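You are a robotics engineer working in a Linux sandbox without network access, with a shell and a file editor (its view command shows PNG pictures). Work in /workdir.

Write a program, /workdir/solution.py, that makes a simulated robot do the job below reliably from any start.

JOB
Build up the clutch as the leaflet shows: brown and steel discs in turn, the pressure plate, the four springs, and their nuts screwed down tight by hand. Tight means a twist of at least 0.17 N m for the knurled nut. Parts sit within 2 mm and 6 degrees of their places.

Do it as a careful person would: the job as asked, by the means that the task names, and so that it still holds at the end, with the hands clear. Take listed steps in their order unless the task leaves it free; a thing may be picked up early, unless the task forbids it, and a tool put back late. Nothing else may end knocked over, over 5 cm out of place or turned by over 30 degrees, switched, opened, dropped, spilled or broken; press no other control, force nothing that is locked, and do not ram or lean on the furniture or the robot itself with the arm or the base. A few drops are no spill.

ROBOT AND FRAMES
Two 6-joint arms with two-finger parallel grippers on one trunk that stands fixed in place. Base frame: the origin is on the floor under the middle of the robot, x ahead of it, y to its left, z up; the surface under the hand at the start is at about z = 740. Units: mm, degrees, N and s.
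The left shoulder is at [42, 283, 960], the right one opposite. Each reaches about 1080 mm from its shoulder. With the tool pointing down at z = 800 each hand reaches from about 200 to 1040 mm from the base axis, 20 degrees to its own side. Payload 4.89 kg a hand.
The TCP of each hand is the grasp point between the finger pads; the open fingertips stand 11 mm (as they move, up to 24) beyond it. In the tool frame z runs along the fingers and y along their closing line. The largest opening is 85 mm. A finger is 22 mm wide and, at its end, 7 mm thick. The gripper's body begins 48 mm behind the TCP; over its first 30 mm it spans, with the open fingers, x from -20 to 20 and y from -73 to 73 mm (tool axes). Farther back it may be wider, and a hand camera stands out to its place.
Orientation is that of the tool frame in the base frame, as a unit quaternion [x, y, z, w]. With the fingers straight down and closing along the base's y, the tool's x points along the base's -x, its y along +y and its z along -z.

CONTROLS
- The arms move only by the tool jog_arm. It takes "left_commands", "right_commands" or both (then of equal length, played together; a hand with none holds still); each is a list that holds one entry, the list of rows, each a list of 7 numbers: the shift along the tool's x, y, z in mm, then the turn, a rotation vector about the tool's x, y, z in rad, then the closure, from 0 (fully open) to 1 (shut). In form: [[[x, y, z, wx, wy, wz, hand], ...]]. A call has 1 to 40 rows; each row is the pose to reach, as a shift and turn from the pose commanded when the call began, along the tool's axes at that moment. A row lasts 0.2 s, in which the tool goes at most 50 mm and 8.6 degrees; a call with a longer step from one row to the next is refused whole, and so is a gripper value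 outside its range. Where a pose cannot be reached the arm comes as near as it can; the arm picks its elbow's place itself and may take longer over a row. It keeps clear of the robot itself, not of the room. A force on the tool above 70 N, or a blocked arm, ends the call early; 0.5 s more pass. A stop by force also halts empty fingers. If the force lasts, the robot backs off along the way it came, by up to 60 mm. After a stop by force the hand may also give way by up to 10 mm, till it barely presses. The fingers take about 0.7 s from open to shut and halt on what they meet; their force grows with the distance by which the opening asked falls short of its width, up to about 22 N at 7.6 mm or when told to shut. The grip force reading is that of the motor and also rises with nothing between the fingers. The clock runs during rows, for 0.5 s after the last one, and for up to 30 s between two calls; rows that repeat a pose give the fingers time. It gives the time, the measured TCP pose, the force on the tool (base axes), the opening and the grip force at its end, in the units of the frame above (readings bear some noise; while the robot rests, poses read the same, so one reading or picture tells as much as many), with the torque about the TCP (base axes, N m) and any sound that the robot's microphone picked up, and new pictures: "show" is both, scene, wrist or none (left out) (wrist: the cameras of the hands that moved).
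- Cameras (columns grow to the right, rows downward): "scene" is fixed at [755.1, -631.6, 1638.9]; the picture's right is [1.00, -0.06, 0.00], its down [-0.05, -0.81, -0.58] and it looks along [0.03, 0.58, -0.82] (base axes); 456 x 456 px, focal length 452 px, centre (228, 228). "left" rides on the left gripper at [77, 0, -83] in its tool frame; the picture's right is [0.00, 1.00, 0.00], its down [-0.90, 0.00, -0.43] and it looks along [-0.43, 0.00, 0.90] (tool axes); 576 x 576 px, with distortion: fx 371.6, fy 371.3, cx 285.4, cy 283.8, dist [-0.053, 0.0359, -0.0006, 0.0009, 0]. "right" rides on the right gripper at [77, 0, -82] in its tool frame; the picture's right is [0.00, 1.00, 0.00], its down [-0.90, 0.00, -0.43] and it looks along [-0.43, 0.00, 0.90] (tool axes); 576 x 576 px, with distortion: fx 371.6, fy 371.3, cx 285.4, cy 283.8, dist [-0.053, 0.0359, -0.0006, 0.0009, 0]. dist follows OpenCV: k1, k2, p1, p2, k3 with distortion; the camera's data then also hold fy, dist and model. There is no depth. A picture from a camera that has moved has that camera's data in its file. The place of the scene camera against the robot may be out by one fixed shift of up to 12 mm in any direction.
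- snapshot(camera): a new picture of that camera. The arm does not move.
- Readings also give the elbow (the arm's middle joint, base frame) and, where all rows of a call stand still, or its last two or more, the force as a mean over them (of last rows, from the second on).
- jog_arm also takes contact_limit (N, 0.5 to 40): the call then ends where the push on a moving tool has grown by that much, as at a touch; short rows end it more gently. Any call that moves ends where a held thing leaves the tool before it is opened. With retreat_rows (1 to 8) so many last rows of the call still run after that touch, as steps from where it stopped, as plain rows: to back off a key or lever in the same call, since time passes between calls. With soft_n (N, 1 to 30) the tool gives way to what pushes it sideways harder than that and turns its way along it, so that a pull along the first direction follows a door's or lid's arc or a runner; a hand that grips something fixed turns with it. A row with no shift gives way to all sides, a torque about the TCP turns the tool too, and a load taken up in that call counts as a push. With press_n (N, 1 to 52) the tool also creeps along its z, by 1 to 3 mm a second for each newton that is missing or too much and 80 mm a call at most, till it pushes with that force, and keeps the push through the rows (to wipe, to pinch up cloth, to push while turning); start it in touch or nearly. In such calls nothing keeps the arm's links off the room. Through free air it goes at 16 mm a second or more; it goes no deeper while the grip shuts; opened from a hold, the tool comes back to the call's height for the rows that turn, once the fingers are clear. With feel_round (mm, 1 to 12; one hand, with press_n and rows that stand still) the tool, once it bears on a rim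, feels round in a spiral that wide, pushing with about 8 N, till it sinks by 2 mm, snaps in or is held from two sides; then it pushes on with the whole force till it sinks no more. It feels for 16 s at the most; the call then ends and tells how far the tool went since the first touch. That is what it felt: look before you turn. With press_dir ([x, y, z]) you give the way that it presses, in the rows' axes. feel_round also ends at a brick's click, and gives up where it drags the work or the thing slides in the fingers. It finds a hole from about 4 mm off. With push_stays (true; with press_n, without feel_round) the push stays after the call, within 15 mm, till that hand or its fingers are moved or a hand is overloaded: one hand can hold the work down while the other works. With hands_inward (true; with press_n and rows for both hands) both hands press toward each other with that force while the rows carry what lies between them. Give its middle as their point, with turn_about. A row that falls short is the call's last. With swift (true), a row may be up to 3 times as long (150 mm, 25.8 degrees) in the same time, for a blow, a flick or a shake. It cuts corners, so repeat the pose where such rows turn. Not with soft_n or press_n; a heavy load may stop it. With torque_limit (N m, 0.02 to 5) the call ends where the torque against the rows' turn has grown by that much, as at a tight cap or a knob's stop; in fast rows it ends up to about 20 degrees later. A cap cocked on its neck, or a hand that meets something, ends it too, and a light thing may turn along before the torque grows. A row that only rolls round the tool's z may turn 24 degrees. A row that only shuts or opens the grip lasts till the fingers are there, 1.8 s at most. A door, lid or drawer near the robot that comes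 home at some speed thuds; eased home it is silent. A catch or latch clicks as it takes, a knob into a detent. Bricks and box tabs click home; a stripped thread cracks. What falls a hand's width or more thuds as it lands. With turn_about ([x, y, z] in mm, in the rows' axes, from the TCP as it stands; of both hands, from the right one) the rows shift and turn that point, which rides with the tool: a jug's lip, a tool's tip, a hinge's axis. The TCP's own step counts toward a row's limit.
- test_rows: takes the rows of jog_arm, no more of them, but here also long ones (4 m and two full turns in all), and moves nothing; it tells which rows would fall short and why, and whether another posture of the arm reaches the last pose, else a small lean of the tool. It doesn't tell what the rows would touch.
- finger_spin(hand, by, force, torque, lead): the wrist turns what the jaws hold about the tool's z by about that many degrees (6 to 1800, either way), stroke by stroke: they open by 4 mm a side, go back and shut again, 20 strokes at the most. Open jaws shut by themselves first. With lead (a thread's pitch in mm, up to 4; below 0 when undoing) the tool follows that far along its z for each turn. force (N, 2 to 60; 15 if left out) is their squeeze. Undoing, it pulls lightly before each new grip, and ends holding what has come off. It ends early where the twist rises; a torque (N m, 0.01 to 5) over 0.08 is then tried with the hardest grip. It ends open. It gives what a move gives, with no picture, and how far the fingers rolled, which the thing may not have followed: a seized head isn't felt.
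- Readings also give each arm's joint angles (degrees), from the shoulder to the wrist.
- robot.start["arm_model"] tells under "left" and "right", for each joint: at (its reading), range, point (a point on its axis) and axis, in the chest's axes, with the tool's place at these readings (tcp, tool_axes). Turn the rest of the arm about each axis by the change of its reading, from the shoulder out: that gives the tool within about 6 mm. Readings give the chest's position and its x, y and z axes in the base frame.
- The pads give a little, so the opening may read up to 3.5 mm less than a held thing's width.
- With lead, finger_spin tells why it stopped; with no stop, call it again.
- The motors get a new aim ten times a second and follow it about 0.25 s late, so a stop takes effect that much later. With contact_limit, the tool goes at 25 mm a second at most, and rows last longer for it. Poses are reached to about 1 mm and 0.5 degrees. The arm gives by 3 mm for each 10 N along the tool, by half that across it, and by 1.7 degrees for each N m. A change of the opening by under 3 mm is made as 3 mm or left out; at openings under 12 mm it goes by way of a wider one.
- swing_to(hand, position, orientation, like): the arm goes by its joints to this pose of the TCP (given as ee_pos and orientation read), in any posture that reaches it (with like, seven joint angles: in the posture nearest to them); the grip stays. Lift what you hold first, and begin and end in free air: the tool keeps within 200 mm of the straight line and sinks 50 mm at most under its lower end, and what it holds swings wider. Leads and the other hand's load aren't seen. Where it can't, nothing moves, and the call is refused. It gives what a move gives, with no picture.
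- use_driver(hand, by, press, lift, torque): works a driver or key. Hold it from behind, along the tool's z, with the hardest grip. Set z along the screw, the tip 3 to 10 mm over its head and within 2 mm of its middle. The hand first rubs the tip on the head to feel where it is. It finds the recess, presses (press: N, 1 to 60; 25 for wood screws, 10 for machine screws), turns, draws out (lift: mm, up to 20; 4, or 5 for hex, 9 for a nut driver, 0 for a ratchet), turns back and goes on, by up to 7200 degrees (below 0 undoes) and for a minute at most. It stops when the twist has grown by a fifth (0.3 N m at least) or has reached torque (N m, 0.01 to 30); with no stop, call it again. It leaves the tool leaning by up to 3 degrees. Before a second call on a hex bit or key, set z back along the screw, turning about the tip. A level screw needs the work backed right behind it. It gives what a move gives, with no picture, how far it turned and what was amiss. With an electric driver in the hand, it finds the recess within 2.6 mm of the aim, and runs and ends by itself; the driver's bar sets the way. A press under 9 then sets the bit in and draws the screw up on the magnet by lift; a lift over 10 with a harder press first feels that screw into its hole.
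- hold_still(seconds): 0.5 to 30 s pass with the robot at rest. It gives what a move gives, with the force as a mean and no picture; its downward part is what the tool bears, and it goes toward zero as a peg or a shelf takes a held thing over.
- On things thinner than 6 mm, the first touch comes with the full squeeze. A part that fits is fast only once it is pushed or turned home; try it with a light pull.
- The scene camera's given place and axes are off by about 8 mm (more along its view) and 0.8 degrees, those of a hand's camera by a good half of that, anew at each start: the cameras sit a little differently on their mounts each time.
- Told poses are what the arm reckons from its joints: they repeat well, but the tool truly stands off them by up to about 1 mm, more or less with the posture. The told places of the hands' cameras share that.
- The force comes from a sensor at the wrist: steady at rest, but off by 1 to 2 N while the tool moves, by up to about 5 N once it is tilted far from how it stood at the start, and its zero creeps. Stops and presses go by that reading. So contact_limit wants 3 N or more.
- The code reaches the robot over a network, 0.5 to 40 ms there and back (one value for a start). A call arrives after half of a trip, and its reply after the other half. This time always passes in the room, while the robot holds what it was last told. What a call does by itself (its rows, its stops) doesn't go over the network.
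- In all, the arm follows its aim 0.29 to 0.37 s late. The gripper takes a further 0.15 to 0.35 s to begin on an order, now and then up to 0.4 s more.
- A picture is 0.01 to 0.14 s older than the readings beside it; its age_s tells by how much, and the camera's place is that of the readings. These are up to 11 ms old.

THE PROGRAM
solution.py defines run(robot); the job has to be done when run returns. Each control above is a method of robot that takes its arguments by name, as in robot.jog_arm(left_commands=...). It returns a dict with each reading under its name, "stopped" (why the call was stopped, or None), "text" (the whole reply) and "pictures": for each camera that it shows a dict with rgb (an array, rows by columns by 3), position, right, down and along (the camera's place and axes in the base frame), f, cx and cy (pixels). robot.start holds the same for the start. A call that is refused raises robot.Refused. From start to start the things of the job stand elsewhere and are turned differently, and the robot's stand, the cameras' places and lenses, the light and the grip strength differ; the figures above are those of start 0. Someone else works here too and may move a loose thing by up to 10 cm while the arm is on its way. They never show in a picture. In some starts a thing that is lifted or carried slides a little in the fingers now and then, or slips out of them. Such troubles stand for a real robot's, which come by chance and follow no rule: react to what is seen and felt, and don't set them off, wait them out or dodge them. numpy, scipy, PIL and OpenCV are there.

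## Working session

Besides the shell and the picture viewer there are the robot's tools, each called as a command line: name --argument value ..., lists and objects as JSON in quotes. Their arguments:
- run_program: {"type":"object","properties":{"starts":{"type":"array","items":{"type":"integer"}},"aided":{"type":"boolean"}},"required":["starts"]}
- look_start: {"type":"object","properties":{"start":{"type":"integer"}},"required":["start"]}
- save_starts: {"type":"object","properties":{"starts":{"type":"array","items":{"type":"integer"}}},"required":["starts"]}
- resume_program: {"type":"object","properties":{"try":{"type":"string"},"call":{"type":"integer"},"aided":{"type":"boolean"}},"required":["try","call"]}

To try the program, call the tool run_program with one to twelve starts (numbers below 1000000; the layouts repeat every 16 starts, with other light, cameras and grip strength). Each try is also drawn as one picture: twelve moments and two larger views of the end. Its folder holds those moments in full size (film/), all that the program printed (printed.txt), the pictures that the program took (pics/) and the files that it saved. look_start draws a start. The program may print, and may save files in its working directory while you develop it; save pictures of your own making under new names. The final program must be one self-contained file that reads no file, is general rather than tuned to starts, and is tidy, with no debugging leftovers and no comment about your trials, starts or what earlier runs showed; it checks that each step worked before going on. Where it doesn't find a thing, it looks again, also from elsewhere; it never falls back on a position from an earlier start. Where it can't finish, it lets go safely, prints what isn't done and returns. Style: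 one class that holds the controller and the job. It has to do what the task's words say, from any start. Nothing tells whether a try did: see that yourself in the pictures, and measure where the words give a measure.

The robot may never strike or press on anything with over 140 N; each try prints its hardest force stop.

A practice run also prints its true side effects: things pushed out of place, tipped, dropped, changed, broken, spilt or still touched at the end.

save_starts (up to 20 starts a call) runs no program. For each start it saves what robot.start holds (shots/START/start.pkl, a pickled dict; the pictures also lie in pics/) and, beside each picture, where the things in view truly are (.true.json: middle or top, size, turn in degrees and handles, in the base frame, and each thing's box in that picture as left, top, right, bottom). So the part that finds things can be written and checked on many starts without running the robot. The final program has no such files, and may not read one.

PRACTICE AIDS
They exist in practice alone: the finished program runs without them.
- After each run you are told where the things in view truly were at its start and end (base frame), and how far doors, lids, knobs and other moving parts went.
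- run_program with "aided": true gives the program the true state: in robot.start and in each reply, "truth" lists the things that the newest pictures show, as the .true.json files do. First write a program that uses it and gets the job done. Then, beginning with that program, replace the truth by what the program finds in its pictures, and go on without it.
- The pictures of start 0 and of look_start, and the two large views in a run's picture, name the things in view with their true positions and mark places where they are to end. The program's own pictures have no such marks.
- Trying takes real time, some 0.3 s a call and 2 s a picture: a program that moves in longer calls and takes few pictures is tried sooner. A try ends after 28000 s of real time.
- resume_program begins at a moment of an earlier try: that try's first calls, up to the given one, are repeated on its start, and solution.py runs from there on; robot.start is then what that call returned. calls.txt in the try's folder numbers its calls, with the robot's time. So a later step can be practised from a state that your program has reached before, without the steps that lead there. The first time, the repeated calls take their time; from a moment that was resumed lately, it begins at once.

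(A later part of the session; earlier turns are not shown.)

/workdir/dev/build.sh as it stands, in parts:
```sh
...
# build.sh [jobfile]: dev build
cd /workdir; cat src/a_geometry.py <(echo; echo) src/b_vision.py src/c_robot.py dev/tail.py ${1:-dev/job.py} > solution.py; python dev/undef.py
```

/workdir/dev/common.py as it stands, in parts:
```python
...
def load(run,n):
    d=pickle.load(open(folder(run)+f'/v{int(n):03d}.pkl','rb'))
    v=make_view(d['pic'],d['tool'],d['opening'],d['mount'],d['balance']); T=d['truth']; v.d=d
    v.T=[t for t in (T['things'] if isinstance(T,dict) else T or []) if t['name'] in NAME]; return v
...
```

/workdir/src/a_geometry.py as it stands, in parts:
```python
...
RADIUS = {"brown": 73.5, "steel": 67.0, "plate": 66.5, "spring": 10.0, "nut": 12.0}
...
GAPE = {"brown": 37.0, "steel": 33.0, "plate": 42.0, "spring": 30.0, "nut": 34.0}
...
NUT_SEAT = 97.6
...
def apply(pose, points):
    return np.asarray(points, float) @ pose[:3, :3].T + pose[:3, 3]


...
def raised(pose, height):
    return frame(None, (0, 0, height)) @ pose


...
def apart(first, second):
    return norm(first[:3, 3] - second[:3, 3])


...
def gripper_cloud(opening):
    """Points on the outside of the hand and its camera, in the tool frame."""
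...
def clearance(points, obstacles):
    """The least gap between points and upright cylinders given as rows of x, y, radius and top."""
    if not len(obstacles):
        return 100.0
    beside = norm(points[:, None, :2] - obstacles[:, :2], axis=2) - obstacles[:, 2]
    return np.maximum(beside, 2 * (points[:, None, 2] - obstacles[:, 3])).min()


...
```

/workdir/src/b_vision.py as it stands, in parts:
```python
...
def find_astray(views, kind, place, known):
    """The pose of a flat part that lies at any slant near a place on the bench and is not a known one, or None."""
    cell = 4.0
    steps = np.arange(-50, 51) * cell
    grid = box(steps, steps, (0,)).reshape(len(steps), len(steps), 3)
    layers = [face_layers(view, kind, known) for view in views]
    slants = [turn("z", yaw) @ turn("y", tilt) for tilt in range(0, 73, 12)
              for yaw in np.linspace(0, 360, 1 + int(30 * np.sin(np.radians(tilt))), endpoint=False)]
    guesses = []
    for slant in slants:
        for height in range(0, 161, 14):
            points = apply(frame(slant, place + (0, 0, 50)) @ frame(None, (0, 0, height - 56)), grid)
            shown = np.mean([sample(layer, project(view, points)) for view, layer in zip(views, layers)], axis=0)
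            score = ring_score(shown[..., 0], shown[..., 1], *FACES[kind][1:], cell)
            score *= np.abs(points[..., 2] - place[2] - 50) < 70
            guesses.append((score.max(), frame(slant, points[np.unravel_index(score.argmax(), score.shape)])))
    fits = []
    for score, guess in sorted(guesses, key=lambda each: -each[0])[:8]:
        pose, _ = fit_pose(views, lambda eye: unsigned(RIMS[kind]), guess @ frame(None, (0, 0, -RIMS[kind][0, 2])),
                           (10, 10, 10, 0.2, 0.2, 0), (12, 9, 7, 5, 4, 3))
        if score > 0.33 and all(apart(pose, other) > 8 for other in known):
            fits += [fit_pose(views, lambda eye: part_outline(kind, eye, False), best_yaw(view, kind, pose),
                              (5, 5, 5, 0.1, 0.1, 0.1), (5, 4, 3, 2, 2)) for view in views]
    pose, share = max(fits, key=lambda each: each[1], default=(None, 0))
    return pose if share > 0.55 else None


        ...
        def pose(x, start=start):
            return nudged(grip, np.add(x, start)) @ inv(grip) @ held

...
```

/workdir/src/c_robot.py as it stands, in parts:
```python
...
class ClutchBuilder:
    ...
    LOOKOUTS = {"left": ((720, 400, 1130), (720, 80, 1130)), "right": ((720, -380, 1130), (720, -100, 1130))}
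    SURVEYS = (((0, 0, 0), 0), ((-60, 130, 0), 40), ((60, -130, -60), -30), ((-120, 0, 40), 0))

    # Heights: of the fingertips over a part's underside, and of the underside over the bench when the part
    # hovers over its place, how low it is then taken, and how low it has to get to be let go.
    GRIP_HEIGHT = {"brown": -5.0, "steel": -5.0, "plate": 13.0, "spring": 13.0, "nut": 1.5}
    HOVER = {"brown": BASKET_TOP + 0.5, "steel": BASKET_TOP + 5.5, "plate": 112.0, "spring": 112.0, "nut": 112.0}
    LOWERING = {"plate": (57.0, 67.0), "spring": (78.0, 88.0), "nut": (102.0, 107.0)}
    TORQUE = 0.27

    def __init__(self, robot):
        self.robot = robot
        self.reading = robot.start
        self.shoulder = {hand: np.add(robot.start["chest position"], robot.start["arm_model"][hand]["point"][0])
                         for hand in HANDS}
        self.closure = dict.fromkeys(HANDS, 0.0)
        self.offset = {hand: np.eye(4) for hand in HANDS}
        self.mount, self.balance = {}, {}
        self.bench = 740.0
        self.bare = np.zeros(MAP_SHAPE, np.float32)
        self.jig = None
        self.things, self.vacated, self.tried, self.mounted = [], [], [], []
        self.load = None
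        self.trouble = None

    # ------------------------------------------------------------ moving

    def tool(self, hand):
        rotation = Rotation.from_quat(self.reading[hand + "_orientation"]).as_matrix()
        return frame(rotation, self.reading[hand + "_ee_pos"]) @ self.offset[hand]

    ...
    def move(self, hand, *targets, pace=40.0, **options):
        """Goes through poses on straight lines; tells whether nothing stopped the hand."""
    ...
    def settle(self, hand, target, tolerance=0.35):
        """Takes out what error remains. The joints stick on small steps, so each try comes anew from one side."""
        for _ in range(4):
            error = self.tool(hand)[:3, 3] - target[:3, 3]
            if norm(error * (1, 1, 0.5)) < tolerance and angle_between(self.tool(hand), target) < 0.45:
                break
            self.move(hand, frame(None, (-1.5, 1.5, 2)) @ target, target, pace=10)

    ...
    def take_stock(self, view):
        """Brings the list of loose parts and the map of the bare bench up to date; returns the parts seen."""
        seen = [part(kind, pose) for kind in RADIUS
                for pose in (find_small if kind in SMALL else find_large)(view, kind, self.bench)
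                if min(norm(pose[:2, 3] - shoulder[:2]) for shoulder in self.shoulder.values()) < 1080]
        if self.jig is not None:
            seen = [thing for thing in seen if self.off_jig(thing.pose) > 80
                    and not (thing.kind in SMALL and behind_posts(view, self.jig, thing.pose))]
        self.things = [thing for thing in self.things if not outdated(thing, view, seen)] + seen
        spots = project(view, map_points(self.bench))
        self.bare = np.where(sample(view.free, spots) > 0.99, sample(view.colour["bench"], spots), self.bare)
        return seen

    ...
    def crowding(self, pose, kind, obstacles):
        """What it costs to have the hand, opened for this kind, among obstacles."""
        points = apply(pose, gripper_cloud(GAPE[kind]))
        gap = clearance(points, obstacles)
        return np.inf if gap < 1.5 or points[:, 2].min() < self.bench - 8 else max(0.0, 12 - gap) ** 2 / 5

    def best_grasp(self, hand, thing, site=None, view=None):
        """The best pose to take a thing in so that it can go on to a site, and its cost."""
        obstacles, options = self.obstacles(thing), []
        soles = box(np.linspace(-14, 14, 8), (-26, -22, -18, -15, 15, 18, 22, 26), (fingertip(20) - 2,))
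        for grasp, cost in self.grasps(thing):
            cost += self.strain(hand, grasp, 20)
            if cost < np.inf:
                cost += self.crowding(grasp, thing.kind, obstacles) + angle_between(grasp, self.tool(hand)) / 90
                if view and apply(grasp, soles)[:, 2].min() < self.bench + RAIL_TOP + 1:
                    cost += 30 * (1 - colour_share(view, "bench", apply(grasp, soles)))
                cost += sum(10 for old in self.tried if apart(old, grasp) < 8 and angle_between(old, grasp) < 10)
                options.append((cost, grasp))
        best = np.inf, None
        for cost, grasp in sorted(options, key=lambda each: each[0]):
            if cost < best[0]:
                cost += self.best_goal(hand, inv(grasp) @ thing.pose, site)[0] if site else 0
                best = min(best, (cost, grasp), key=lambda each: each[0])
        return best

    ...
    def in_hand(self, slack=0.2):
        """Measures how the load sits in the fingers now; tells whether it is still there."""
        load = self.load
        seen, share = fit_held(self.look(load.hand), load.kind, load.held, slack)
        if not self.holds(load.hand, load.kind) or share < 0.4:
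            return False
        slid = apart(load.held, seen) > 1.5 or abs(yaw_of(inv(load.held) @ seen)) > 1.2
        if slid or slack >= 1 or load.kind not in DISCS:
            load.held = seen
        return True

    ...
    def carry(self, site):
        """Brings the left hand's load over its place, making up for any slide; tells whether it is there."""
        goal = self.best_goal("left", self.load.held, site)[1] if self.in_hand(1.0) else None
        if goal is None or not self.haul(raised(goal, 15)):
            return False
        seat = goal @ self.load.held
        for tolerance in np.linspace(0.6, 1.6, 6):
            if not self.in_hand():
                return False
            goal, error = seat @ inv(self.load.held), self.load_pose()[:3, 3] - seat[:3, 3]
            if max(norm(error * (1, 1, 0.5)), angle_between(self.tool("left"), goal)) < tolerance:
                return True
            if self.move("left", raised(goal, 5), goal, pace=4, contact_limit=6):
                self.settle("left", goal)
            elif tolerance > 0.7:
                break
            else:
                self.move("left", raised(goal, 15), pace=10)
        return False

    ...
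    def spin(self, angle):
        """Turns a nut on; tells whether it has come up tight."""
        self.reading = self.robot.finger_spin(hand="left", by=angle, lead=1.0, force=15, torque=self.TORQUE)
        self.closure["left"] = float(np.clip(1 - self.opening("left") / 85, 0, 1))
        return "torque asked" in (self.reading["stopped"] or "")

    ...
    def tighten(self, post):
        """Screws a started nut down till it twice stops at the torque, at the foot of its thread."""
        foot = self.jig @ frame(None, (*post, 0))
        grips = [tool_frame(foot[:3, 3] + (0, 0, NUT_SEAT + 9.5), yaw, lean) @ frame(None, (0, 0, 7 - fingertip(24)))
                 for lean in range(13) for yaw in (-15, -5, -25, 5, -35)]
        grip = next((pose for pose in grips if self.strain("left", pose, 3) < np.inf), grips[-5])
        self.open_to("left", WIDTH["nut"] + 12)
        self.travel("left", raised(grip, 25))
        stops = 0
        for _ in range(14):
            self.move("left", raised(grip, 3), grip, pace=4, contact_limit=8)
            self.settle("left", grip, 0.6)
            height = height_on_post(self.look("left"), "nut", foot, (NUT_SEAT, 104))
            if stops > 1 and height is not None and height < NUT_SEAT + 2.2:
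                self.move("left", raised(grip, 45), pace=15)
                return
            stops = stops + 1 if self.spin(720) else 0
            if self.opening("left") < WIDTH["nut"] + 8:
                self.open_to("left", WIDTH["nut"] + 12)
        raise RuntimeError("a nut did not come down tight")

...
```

View /workdir/view/v.png

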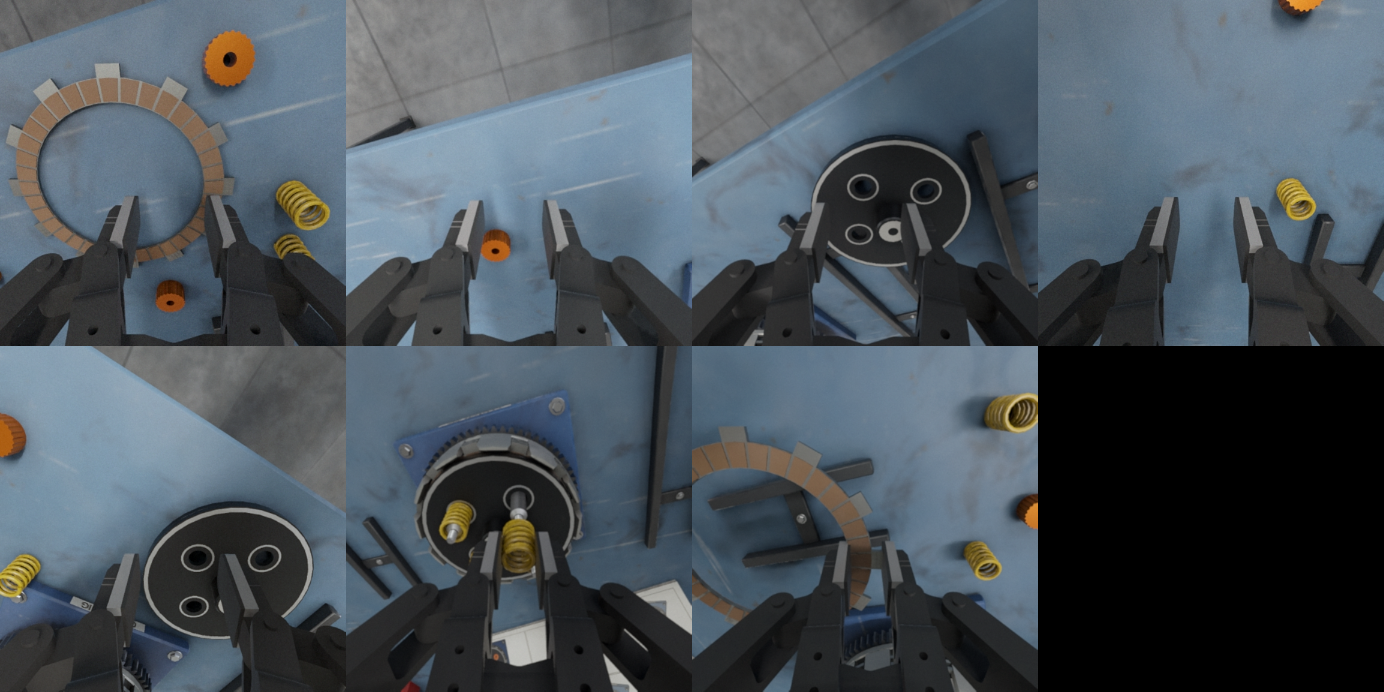

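```bash
cd /workdir; python - <<'E'
def sub(s,a,b,n=1):
    assert s.count(a)==n,(s.count(a),a)
    return s.replace(a,b)
p='src/c_robot.py'; s=open(p).read()
s=sub(s,'''    TORQUE = 0.27
''','''
    # The twist asked for a nut, N m. Where the fingers slip before it is reached, the next one is asked.
    TORQUES = (0.26, 0.23, 0.205, 0.185)
''')
s=sub(s,'''        self.load = None
        self.trouble = None

''','''        self.load = None
        self.trouble = None
        self.torques = self.TORQUES

''')
s=sub(s,"torque=self.TORQUE)","torque=self.torques[0])")
s=sub(s,'''            if stops > 1 and height is not None and height < NUT_SEAT + 2.2:
                self.move("left", raised(grip, 45), pace=15)
                return
            stops = stops + 1 if self.spin(720) else 0
''','''            seated = height is not None and height < NUT_SEAT + 2.2
            if seated and stops > 1:
                self.move("left", raised(grip, 45), pace=15)
                return
            if self.spin(720):
                stops += 1
            elif was_seated:
                self.torques = self.torques[1:] or self.torques
            was_seated = seated
''')
s=sub(s,"        stops = 0\n","        stops, was_seated = 0, False\n")
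s=sub(s,'''            if self.move("left", raised(goal, 5), goal, pace=4, contact_limit=6):
                self.settle("left", goal)
''','''            self.move("left", raised(goal, 5), goal, pace=4, contact_limit=6)
            if apart(self.tool("left"), goal) < 4.5:
                self.settle("left", goal)
''')
s=sub(s,'''        points = apply(pose, gripper_cloud(GAPE[kind]))
        gap = clearance(points, obstacles)
        return np.inf if gap < 1.5 or points[:, 2].min() < self.bench - 8 else max(0.0, 12 - gap) ** 2 / 5
''','''        cloud = gripper_cloud(GAPE[kind])
        points = apply(pose, cloud)
        gap = min(clearance(points, obstacles), points[cloud[:, 2] < -10, 2].min() - self.bench)
        return np.inf if gap < 1.5 else max(0.0, 12 - gap) ** 2 / 5
''')
s=sub(s,"share < 0.4:\n            return False\n        slid",'share < (0.3 if load.kind == "spring" else 0.4):\n            return False\n        slid')
s=sub(s,"(-26, -22, -18, -15, 15, 18, 22, 26)","(-26, -22, -18, -15, -13, 13, 15, 18, 22, 26)")
s=sub(s,'''                if min(norm(pose[:2, 3] - shoulder[:2]) for shoulder in self.shoulder.values()) < 1080]''','''                if min(norm(pose[:2, 3] - each[:2]) for each in self.shoulder.values()) < 1020 + RADIUS[kind]]''')
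open(p,'w').write(s)
p='src/b_vision.py'; s=open(p).read()
s=sub(s,'''    fits = []
    for start in starts:
''','''    fits = []
    for start in starts + [(shift, 0, 0, 0, 0, 0) for shift in (-8, -4, 4, 8)]:
''')
open(p,'w').write(s)
E
grep -h "post nut" runs/019_start*/log.txt | awk '{print $3}' | sort -n | uniq -c | awk '{printf "%s:%s ", $2,$1}'; echo; sed -n '/def tighten/,/raise Run/p' src/c_robot.py
```

```text
98.0:4 98.1:3 98.2:9 98.3:13 98.4:11 98.5:17 98.6:16 98.7:15 98.8:13 98.9:10 99.0:9 99.1:12 99.2:12 99.3:7 99.4:5 99.5:4 99.7:1 100.1:1 100.5:1 100.7:1 100.8:4 100.9:5 101.0:3 101.1:5 101.2:9 101.3:5 101.4:3 101.5:2 101.6:1 101.7:3 102.3:1 102.4:2 102.5:3 102.6:3 102.7:8 102.8:8 102.9:9 103.0:12 103.1:10 103.2:5 103.3:3 103.4:9 103.5:5 103.6:2 103.7:1 103.8:1 104.0:2 
    def tighten(self, post):
        """Screws a started nut down till it twice stops at the torque, at the foot of its thread."""
        foot = self.jig @ frame(None, (*post, 0))
        grips = [tool_frame(foot[:3, 3] + (0, 0, NUT_SEAT + 9.5), yaw, lean) @ frame(None, (0, 0, 7 - fingertip(24)))
                 for lean in range(13) for yaw in (-15, -5, -25, 5, -35)]
        grip = next((pose for pose in grips if self.strain("left", pose, 3) < np.inf), grips[-5])
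        self.open_to("left", WIDTH["nut"] + 12)
        self.travel("left", raised(grip, 25))
        stops, was_seated = 0, False
        for _ in range(14):
            self.move("left", raised(grip, 3), grip, pace=4, contact_limit=8)
            self.settle("left", grip, 0.6)
            height = height_on_post(self.look("left"), "nut", foot, (NUT_SEAT, 104))
            seated = height is not None and height < NUT_SEAT + 2.2
            if seated and stops > 1:
                self.move("left", raised(grip, 45), pace=15)
                return
            if self.spin(720):
                stops += 1
            elif was_seated:
                self.torques = self.torques[1:] or self.torques
            was_seated = seated
            if self.opening("left") < WIDTH["nut"] + 8:
                self.open_to("left", WIDTH["nut"] + 12)
        raise RuntimeError("a nut did not come down tight")
```

```bash
cd /workdir; wc -l src/*.py; cat dev/build.sh; cat src/a_geometry.py
```

```text
  290 src/a_geometry.py
  433 src/b_vision.py
  665 src/c_robot.py
 1388 total
#!/bin/bash
# build.sh [jobfile]: dev build
cd /workdir; cat src/a_geometry.py <(echo; echo) src/b_vision.py src/c_robot.py dev/tail.py ${1:-dev/job.py} > solution.py; python dev/undef.py
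"""Builds up the race clutch: five discs, the pressure plate, four springs and four nuts.

The left hand assembles; the right hand brings what the left cannot reach to a free place on the bench.
Lengths are in mm and angles in degrees. Poses are 4 x 4 matrices. A part's frame lies in the middle of
its underside, and the jig's frame on the bench under the middle of the basket, with z up.
"""
from types import SimpleNamespace

import cv2
import numpy as np
from numpy.linalg import inv, norm
from scipy.ndimage import gaussian_filter1d
from scipy.spatial.transform import Rotation

HANDS = ("left", "right")
DISCS = ("brown", "steel")
SMALL = ("spring", "nut")
STACK = ("brown", "steel", "brown", "steel", "brown")
COUNT = {"brown": 3, "steel": 2, "plate": 1, "spring": 4, "nut": 4}
NAMES = {"brown": "brown disc", "steel": "steel disc", "plate": "pressure plate", "spring": "spring", "nut": "nut"}

# The parts: outer radius, height, width between the pads, and the opening with which the hand comes for them.
RADIUS = {"brown": 73.5, "steel": 67.0, "plate": 66.5, "spring": 10.0, "nut": 12.0}
HEIGHT = {"brown": 3.0, "steel": 2.0, "plate": 30.0, "spring": 28.0, "nut": 13.0}
WIDTH = {"brown": 20.9, "steel": 17.1, "plate": 26.0, "spring": 20.0, "nut": 24.0}
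GAPE = {"brown": 37.0, "steel": 33.0, "plate": 42.0, "spring": 30.0, "nut": 34.0}
WALL_MIDDLE = {"brown": 63.05, "steel": 58.45}
PLATE_FACE = 10.0

# The colour of a flat part's face, the radii between which it shows, and those between which it doesn't.
FACES = {"brown": ("brown", (56, 65), [(36, 46), (78, 86)]), "steel": ("steel", (56, 65), [(36, 46), (78, 86)]),
         "plate": ("dark", (14, 58), [(72, 84)])}

# The jig: heights over the bench, and the four posts.
RAIL_TOP, FLANGE, HUB_TOP, BASKET_TOP, POST_TOP, STUD_TOP = 12.0, 46.0, 64.0, 70.0, 94.0, 109.0
NUT_SEAT = 97.6
POSTS = 24.75 * np.array([[1, -1], [1, 1], [-1, -1], [-1, 1]])

# The map of the bench: x and y of its first cell, its number of cells and their size.
MAP_ORIGIN, MAP_SHAPE, CELL = np.array([440.0, -640.0]), (330, 700), 2.0

# Mixes of red, green and blue that are higher on the inner side of an edge than on its outer side.
ANY, LIGHT, DARK = np.zeros(3), np.ones(3) / 3, -np.ones(3) / 3
NOT_BENCH, COLOURED = np.array([1.3, 0.0, -0.7]), np.array([0.6, 0.0, -0.6])

DOWN = np.diag([-1.0, 1.0, -1.0])


# ---------------------------------------------------------------- geometry

def turn(axis, angle):
    return Rotation.from_euler(axis, angle, degrees=True).as_matrix()


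def frame(rotation=None, position=(0, 0, 0)):
    pose = np.eye(4)
    pose[:3, 3] = position
    if rotation is not None:
        pose[:3, :3] = rotation
    return pose


def apply(pose, points):
    return np.asarray(points, float) @ pose[:3, :3].T + pose[:3, 3]


def nudged(pose, change):
    """The pose after a shift and a rotation vector (rad) in its own axes."""
    return pose @ frame(cv2.Rodrigues(np.array(change[3:6], float))[0], change[:3])


def raised(pose, height):
    return frame(None, (0, 0, height)) @ pose


def wrap(angle, period=360.0):
    return (angle + period / 2) % period - period / 2


def yaw_of(pose):
    return np.degrees(np.arctan2(pose[1, 0], pose[0, 0]))


def tilt_of(pose):
    return np.degrees(np.arccos(min(1.0, abs(pose[2, 2]))))


def apart(first, second):
    return norm(first[:3, 3] - second[:3, 3])


def angle_between(first, second):
    return np.degrees(Rotation.from_matrix(first[:3, :3].T @ second[:3, :3]).magnitude())


def part(kind, pose, astray=False):
    """A loose part. One that is astray doesn't lie flat on the bench or its rails."""
    return SimpleNamespace(kind=kind, pose=pose, astray=astray)


def tool_frame(position, yaw=0.0, lean=0.0):
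    """The tool pointing down, leaning about its closing line so that the fingers point away from the camera."""
    return frame(turn("z", yaw) @ turn("y", -lean) @ DOWN, position)


def fingertip(opening):
    """How far the fingertips stand beyond the TCP."""
    return np.sqrt(57.05 ** 2 - (opening / 2 - 5) ** 2) - 32.3


def box(xs, ys, zs):
    return np.array([(x, y, z) for x in xs for y in ys for z in zs], float)


def gripper_blocks(opening):
    """The corners of convex blocks that enclose the fingers and their links, in the tool frame."""
    half, tip = opening / 2, fingertip(opening)
    blocks = [box((-11, 11), (half, half + 7), (tip, tip - 38)),
              box((-8, 8), (half, half + 14), (tip - 10, tip - 38)),
              np.vstack([box((-14, 14), (half + 3, half + 21), (tip - 36,)), box((-20, 20), (4, 22), (-60,))]),
              np.vstack([box((-14, 14), (half + 3, half + 36), (tip - 44,)), box((-14, 14), (20, 74), (-65,))])]
    return [block * (1, side, 1) for block in blocks for side in (-1, 1)]


def gripper_cloud(opening):
    """Points on the outside of the hand and its camera, in the tool frame."""
    half, tip = opening / 2, fingertip(opening)
    side = np.vstack([box(np.linspace(-11, 11, 5), (half, half + 7), (tip,)),
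                      box((-11, 0, 11), (half, half + 7), (tip - 10, tip - 22)),
                      box((-8, 0, 8), (half + 14,), (tip - 10, tip - 22)),
                      box((-14, 0, 14), (half + 3, half + 21), (tip - 36,)),
                      box((-14, 0, 14), (half + 28, half + 36), (tip - 44,)),
                      box((-20, 0, 20), (0, 20, 40, 58, 73), (-48,)),
                      box((-42, 42), (0, 30), (-90, -140, -200)),
                      box((55, 77, 100), (0, 25), (-68,)), box((110,), (0, 25), (-85, -105))])
    return np.vstack([side, side * (1, -1, 1)])


def clearance(points, obstacles):
    """The least gap between points and upright cylinders given as rows of x, y, radius and top."""
    if not len(obstacles):
        return 100.0
    beside = norm(points[:, None, :2] - obstacles[:, :2], axis=2) - obstacles[:, 2]
    return np.maximum(beside, 2 * (points[:, None, 2] - obstacles[:, 3])).min()


# ---------------------------------------------------------------- outlines
# An outline is an array with a row for each point on an edge: place, direction and colour mix.
# Seen from above, the inner side of an edge lies to the left of its direction.

def edge(points, directions, mix):
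    return np.hstack([points, directions, np.tile(mix, (len(points), 1))])


def arc(radius, z, count, mix=ANY, centre=(0, 0), span=(0, 360)):
    angle = np.radians(span[0] + (np.arange(count) + 0.5) / count * (span[1] - span[0]))
    cos, sin = np.cos(angle), np.sin(angle)
    return edge(np.c_[centre[0] + radius * cos, centre[1] + radius * sin, np.full(count, z)],
                np.c_[-sin, cos, np.zeros(count)], mix)


def line(start, end, count, mix=ANY):
    start, end = np.array(start, float), np.array(end, float)
    return edge(np.linspace(start, end, count), np.tile((end - start) / norm(end - start), (count, 1)), mix)


def around(count, *edges, first=0.0):
    rows = np.vstack(edges)
    turns = [turn("z", first + 360 * i / count) for i in range(count)]
    return np.vstack([np.hstack([rows[:, :3] @ each.T, rows[:, 3:6] @ each.T, rows[:, 6:]]) for each in turns])


def rim_points(kind):
    """Points round the underside and the top of a part."""
    return np.vstack([arc(RADIUS[kind], z, 16)[:, :3] for z in (0, HEIGHT[kind])])


def middle_of(kind, pose):
    return apply(pose, (0, 0, HEIGHT[kind] / 2))


def pad_outline(opening):
    half, tip = opening / 2, fingertip(opening)
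    one = np.vstack([line((11, half + 1.48, tip - 5), (11, half + 1.48, tip - 35), 12, LIGHT),
                     line((11, half + 6.6, tip - 14), (11, half + 6.6, tip - 33), 8, DARK),
                     line((-10.9, half, tip - 5), (-10.9, half, tip - 35), 12),
                     line((-7, half, tip), (7, half, tip), 8),
                     line((11, half + 2.2, tip - 37.4), (11, half + 5.5, tip - 37.4), 3)])
    return np.vstack([one, one * (1, -1, 1, -1, 1, -1, 1, 1, 1)])


def side_lines(radius, low, high, count, eye, mix, centre=(0, 0)):
    """The two lines along which an upright cylinder ends as seen from the eye."""
    towards = eye[:2] - centre
    if norm(towards) < 1.2 * radius:
        return np.zeros((0, 9))
    middle, half = np.arctan2(towards[1], towards[0]), np.arccos(radius / norm(towards))
    lines = []
    for angle, ends in ((middle + half, (low, high)), (middle - half, (high, low))):
        x, y = centre[0] + radius * np.cos(angle), centre[1] + radius * np.sin(angle)
        lines.append(line((x, y, ends[0]), (x, y, ends[1]), count, mix))
    return np.vstack(lines)


def small_outline(kind, eye):
    """The silhouette of a spring or a nut, and the nut's hole."""
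    radius, inset = (9.65, 0.7) if kind == "spring" else (11.55, 0.0)
    height = HEIGHT[kind]
    rows = [side_lines(radius, 2, height - 2, int(height / 2), eye, COLOURED)]
    for z, outward in ((inset, -1), (height - inset, 1)):
        rim = arc(radius, z, 36, COLOURED)
        wall_shows = (rim[:, :2] * (eye[:2] - rim[:, :2])).sum(1) > 0
        face_shows = (eye[2] - z) * outward > 0
        rim[:, 3:6] *= 1 if eye[2] > z else -1
        rows.append(rim[wall_shows != face_shows])
    if kind == "nut" and eye[2] > height + 30:
        rows.append(arc(3.2, height, 12, DARK))
    return np.vstack(rows)


def in_jig(points):
    """Which points of the jig's frame lie inside the basket, the hub or the posts."""
    x, y, z = points[..., 0], points[..., 1], points[..., 2]
    radius, angle = np.hypot(x, y), np.arctan2(y, x) % (np.pi / 6) - np.pi / 12
    out, across = radius * np.cos(angle), np.abs(radius * np.sin(angle))
    off_post = np.hypot(np.abs(x) - POSTS[0, 0], np.abs(y) - POSTS[0, 0])
    return ((radius < 65) & (z < FLANGE - 0.5) | (radius < 74) & (z < 37) | (radius < 80) & (z < 24)
            | (radius > 44) & (radius < 49) & (z < HUB_TOP - 0.5)
            | (radius > 49) & (out < 52.7) & (across < 6.5) & (z < HUB_TOP - 1)
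            | (out > 68.5) & (out < 73.7) & (across < 12) & (z < BASKET_TOP - 1)
            | (off_post < 6.3) & (z < POST_TOP - 1) | (off_post < 3.2) & (z < STUD_TOP) | (radius < 7.5) & (z < 58))


def in_sight(points, eye, inside):
    """Which points have nothing of a solid between themselves and the eye."""
    ways = (eye - points) / norm(eye - points, axis=1)[:, None]
    return ~inside(points[:, None] + ways[:, None] * np.arange(2.0, 110, 1.5)[:, None]).any(1)


JIG_EDGES = np.vstack([
    arc(65.5, FLANGE, 60), arc(43.8, HUB_TOP, 72), arc(7.85, 58.8, 16),
    around(12, arc(48.1, HUB_TOP, 2, span=(-6, 6)),
           line((68.7, 6.8, 54), (68.7, 6.8, 62), 3), line((68.7, -6.8, 54), (68.7, -6.8, 62), 3)),
    around(12, line((72.0, -6, BASKET_TOP), (72.0, 6, BASKET_TOP), 3),
           line((69.8, -6, BASKET_TOP), (69.8, 6, BASKET_TOP), 3), first=15),
    around(6, line((12.6, -5, 54.8), (12.6, 5, 54.8), 3)),
    around(4, arc(6.0, POST_TOP, 14, centre=POSTS[1]), arc(7.0, 11.2, 14, centre=(75, 75)),
           line((85.2, -55, 10.0), (85.2, 55, 10.0), 10))])

PART_EDGES = {
    "brown": np.vstack([arc(53.75, 3, 72, -NOT_BENCH),
                        around(12, arc(66.95, 3, 3, NOT_BENCH, span=(8, 22)),
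                               line((73.5, -4, 3), (73.5, 4, 3), 3, NOT_BENCH),
                               line((69, -6.3, 3), (72, -6.3, 3), 2, NOT_BENCH),
                               line((72, 6.3, 3), (69, 6.3, 3), 2, NOT_BENCH))]),
    "steel": np.vstack([arc(67.0, 2, 72, NOT_BENCH),
                        around(12, arc(53.5, 2, 3, -NOT_BENCH, span=(9, 21)),
                               line((49.9, -3.5, 2), (49.9, 3.5, 2), 3, -NOT_BENCH),
                               line((50.9, -5.85, 2), (51.9, -5.85, 2), 2, NOT_BENCH),
                               line((51.9, 5.85, 2), (50.9, 5.85, 2), 2, NOT_BENCH))]),
    "plate": np.vstack([arc(65.4, PLATE_FACE - 0.2, 60, LIGHT), arc(62.2, PLATE_FACE, 60, DARK),
                        around(4, arc(12.3, PLATE_FACE, 16, LIGHT, POSTS[1]), arc(10.55, PLATE_FACE, 16, DARK, POSTS[1])),
                        arc(10.5, 30.1, 24, LIGHT), arc(3.8, 30.1, 12, DARK)])}

RIMS = {"brown": np.vstack([arc(53.75, 3, 60, -NOT_BENCH), arc(66.95, 3, 60, NOT_BENCH)]),
        "steel": np.vstack([arc(52.0, 2, 60, -NOT_BENCH), arc(67.0, 2, 90, NOT_BENCH)]),
        "plate": PART_EDGES["plate"][:120]}

LINING = np.vstack([arc(66.9, 3, 90, COLOURED), arc(54.3, 3, 72, -COLOURED)])


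def jig_outline(eye):
    posts = [side_lines(6.0, 72, 88, 4, eye, ANY, post) for post in POSTS]
    return np.vstack([JIG_EDGES[in_sight(JIG_EDGES[:, :3], eye, in_jig)], *posts])


def unsigned(rows):
    """The outline for a background that may be lighter or darker than the part."""
    return rows * (1, 1, 1, 1, 1, 1, 0, 0, 0)


def part_outline(kind, eye, over_bench=True):
    if kind in SMALL:
        return small_outline(kind, eye)
    rows = PART_EDGES[kind]
    if kind == "plate":
        return rows[in_sight(rows[:, :3], eye, lambda p: (norm(p[..., :2], axis=-1) < 12) & (p[..., 2] < 29.5))]
    return rows if over_bench or kind == "brown" else unsigned(rows)
```

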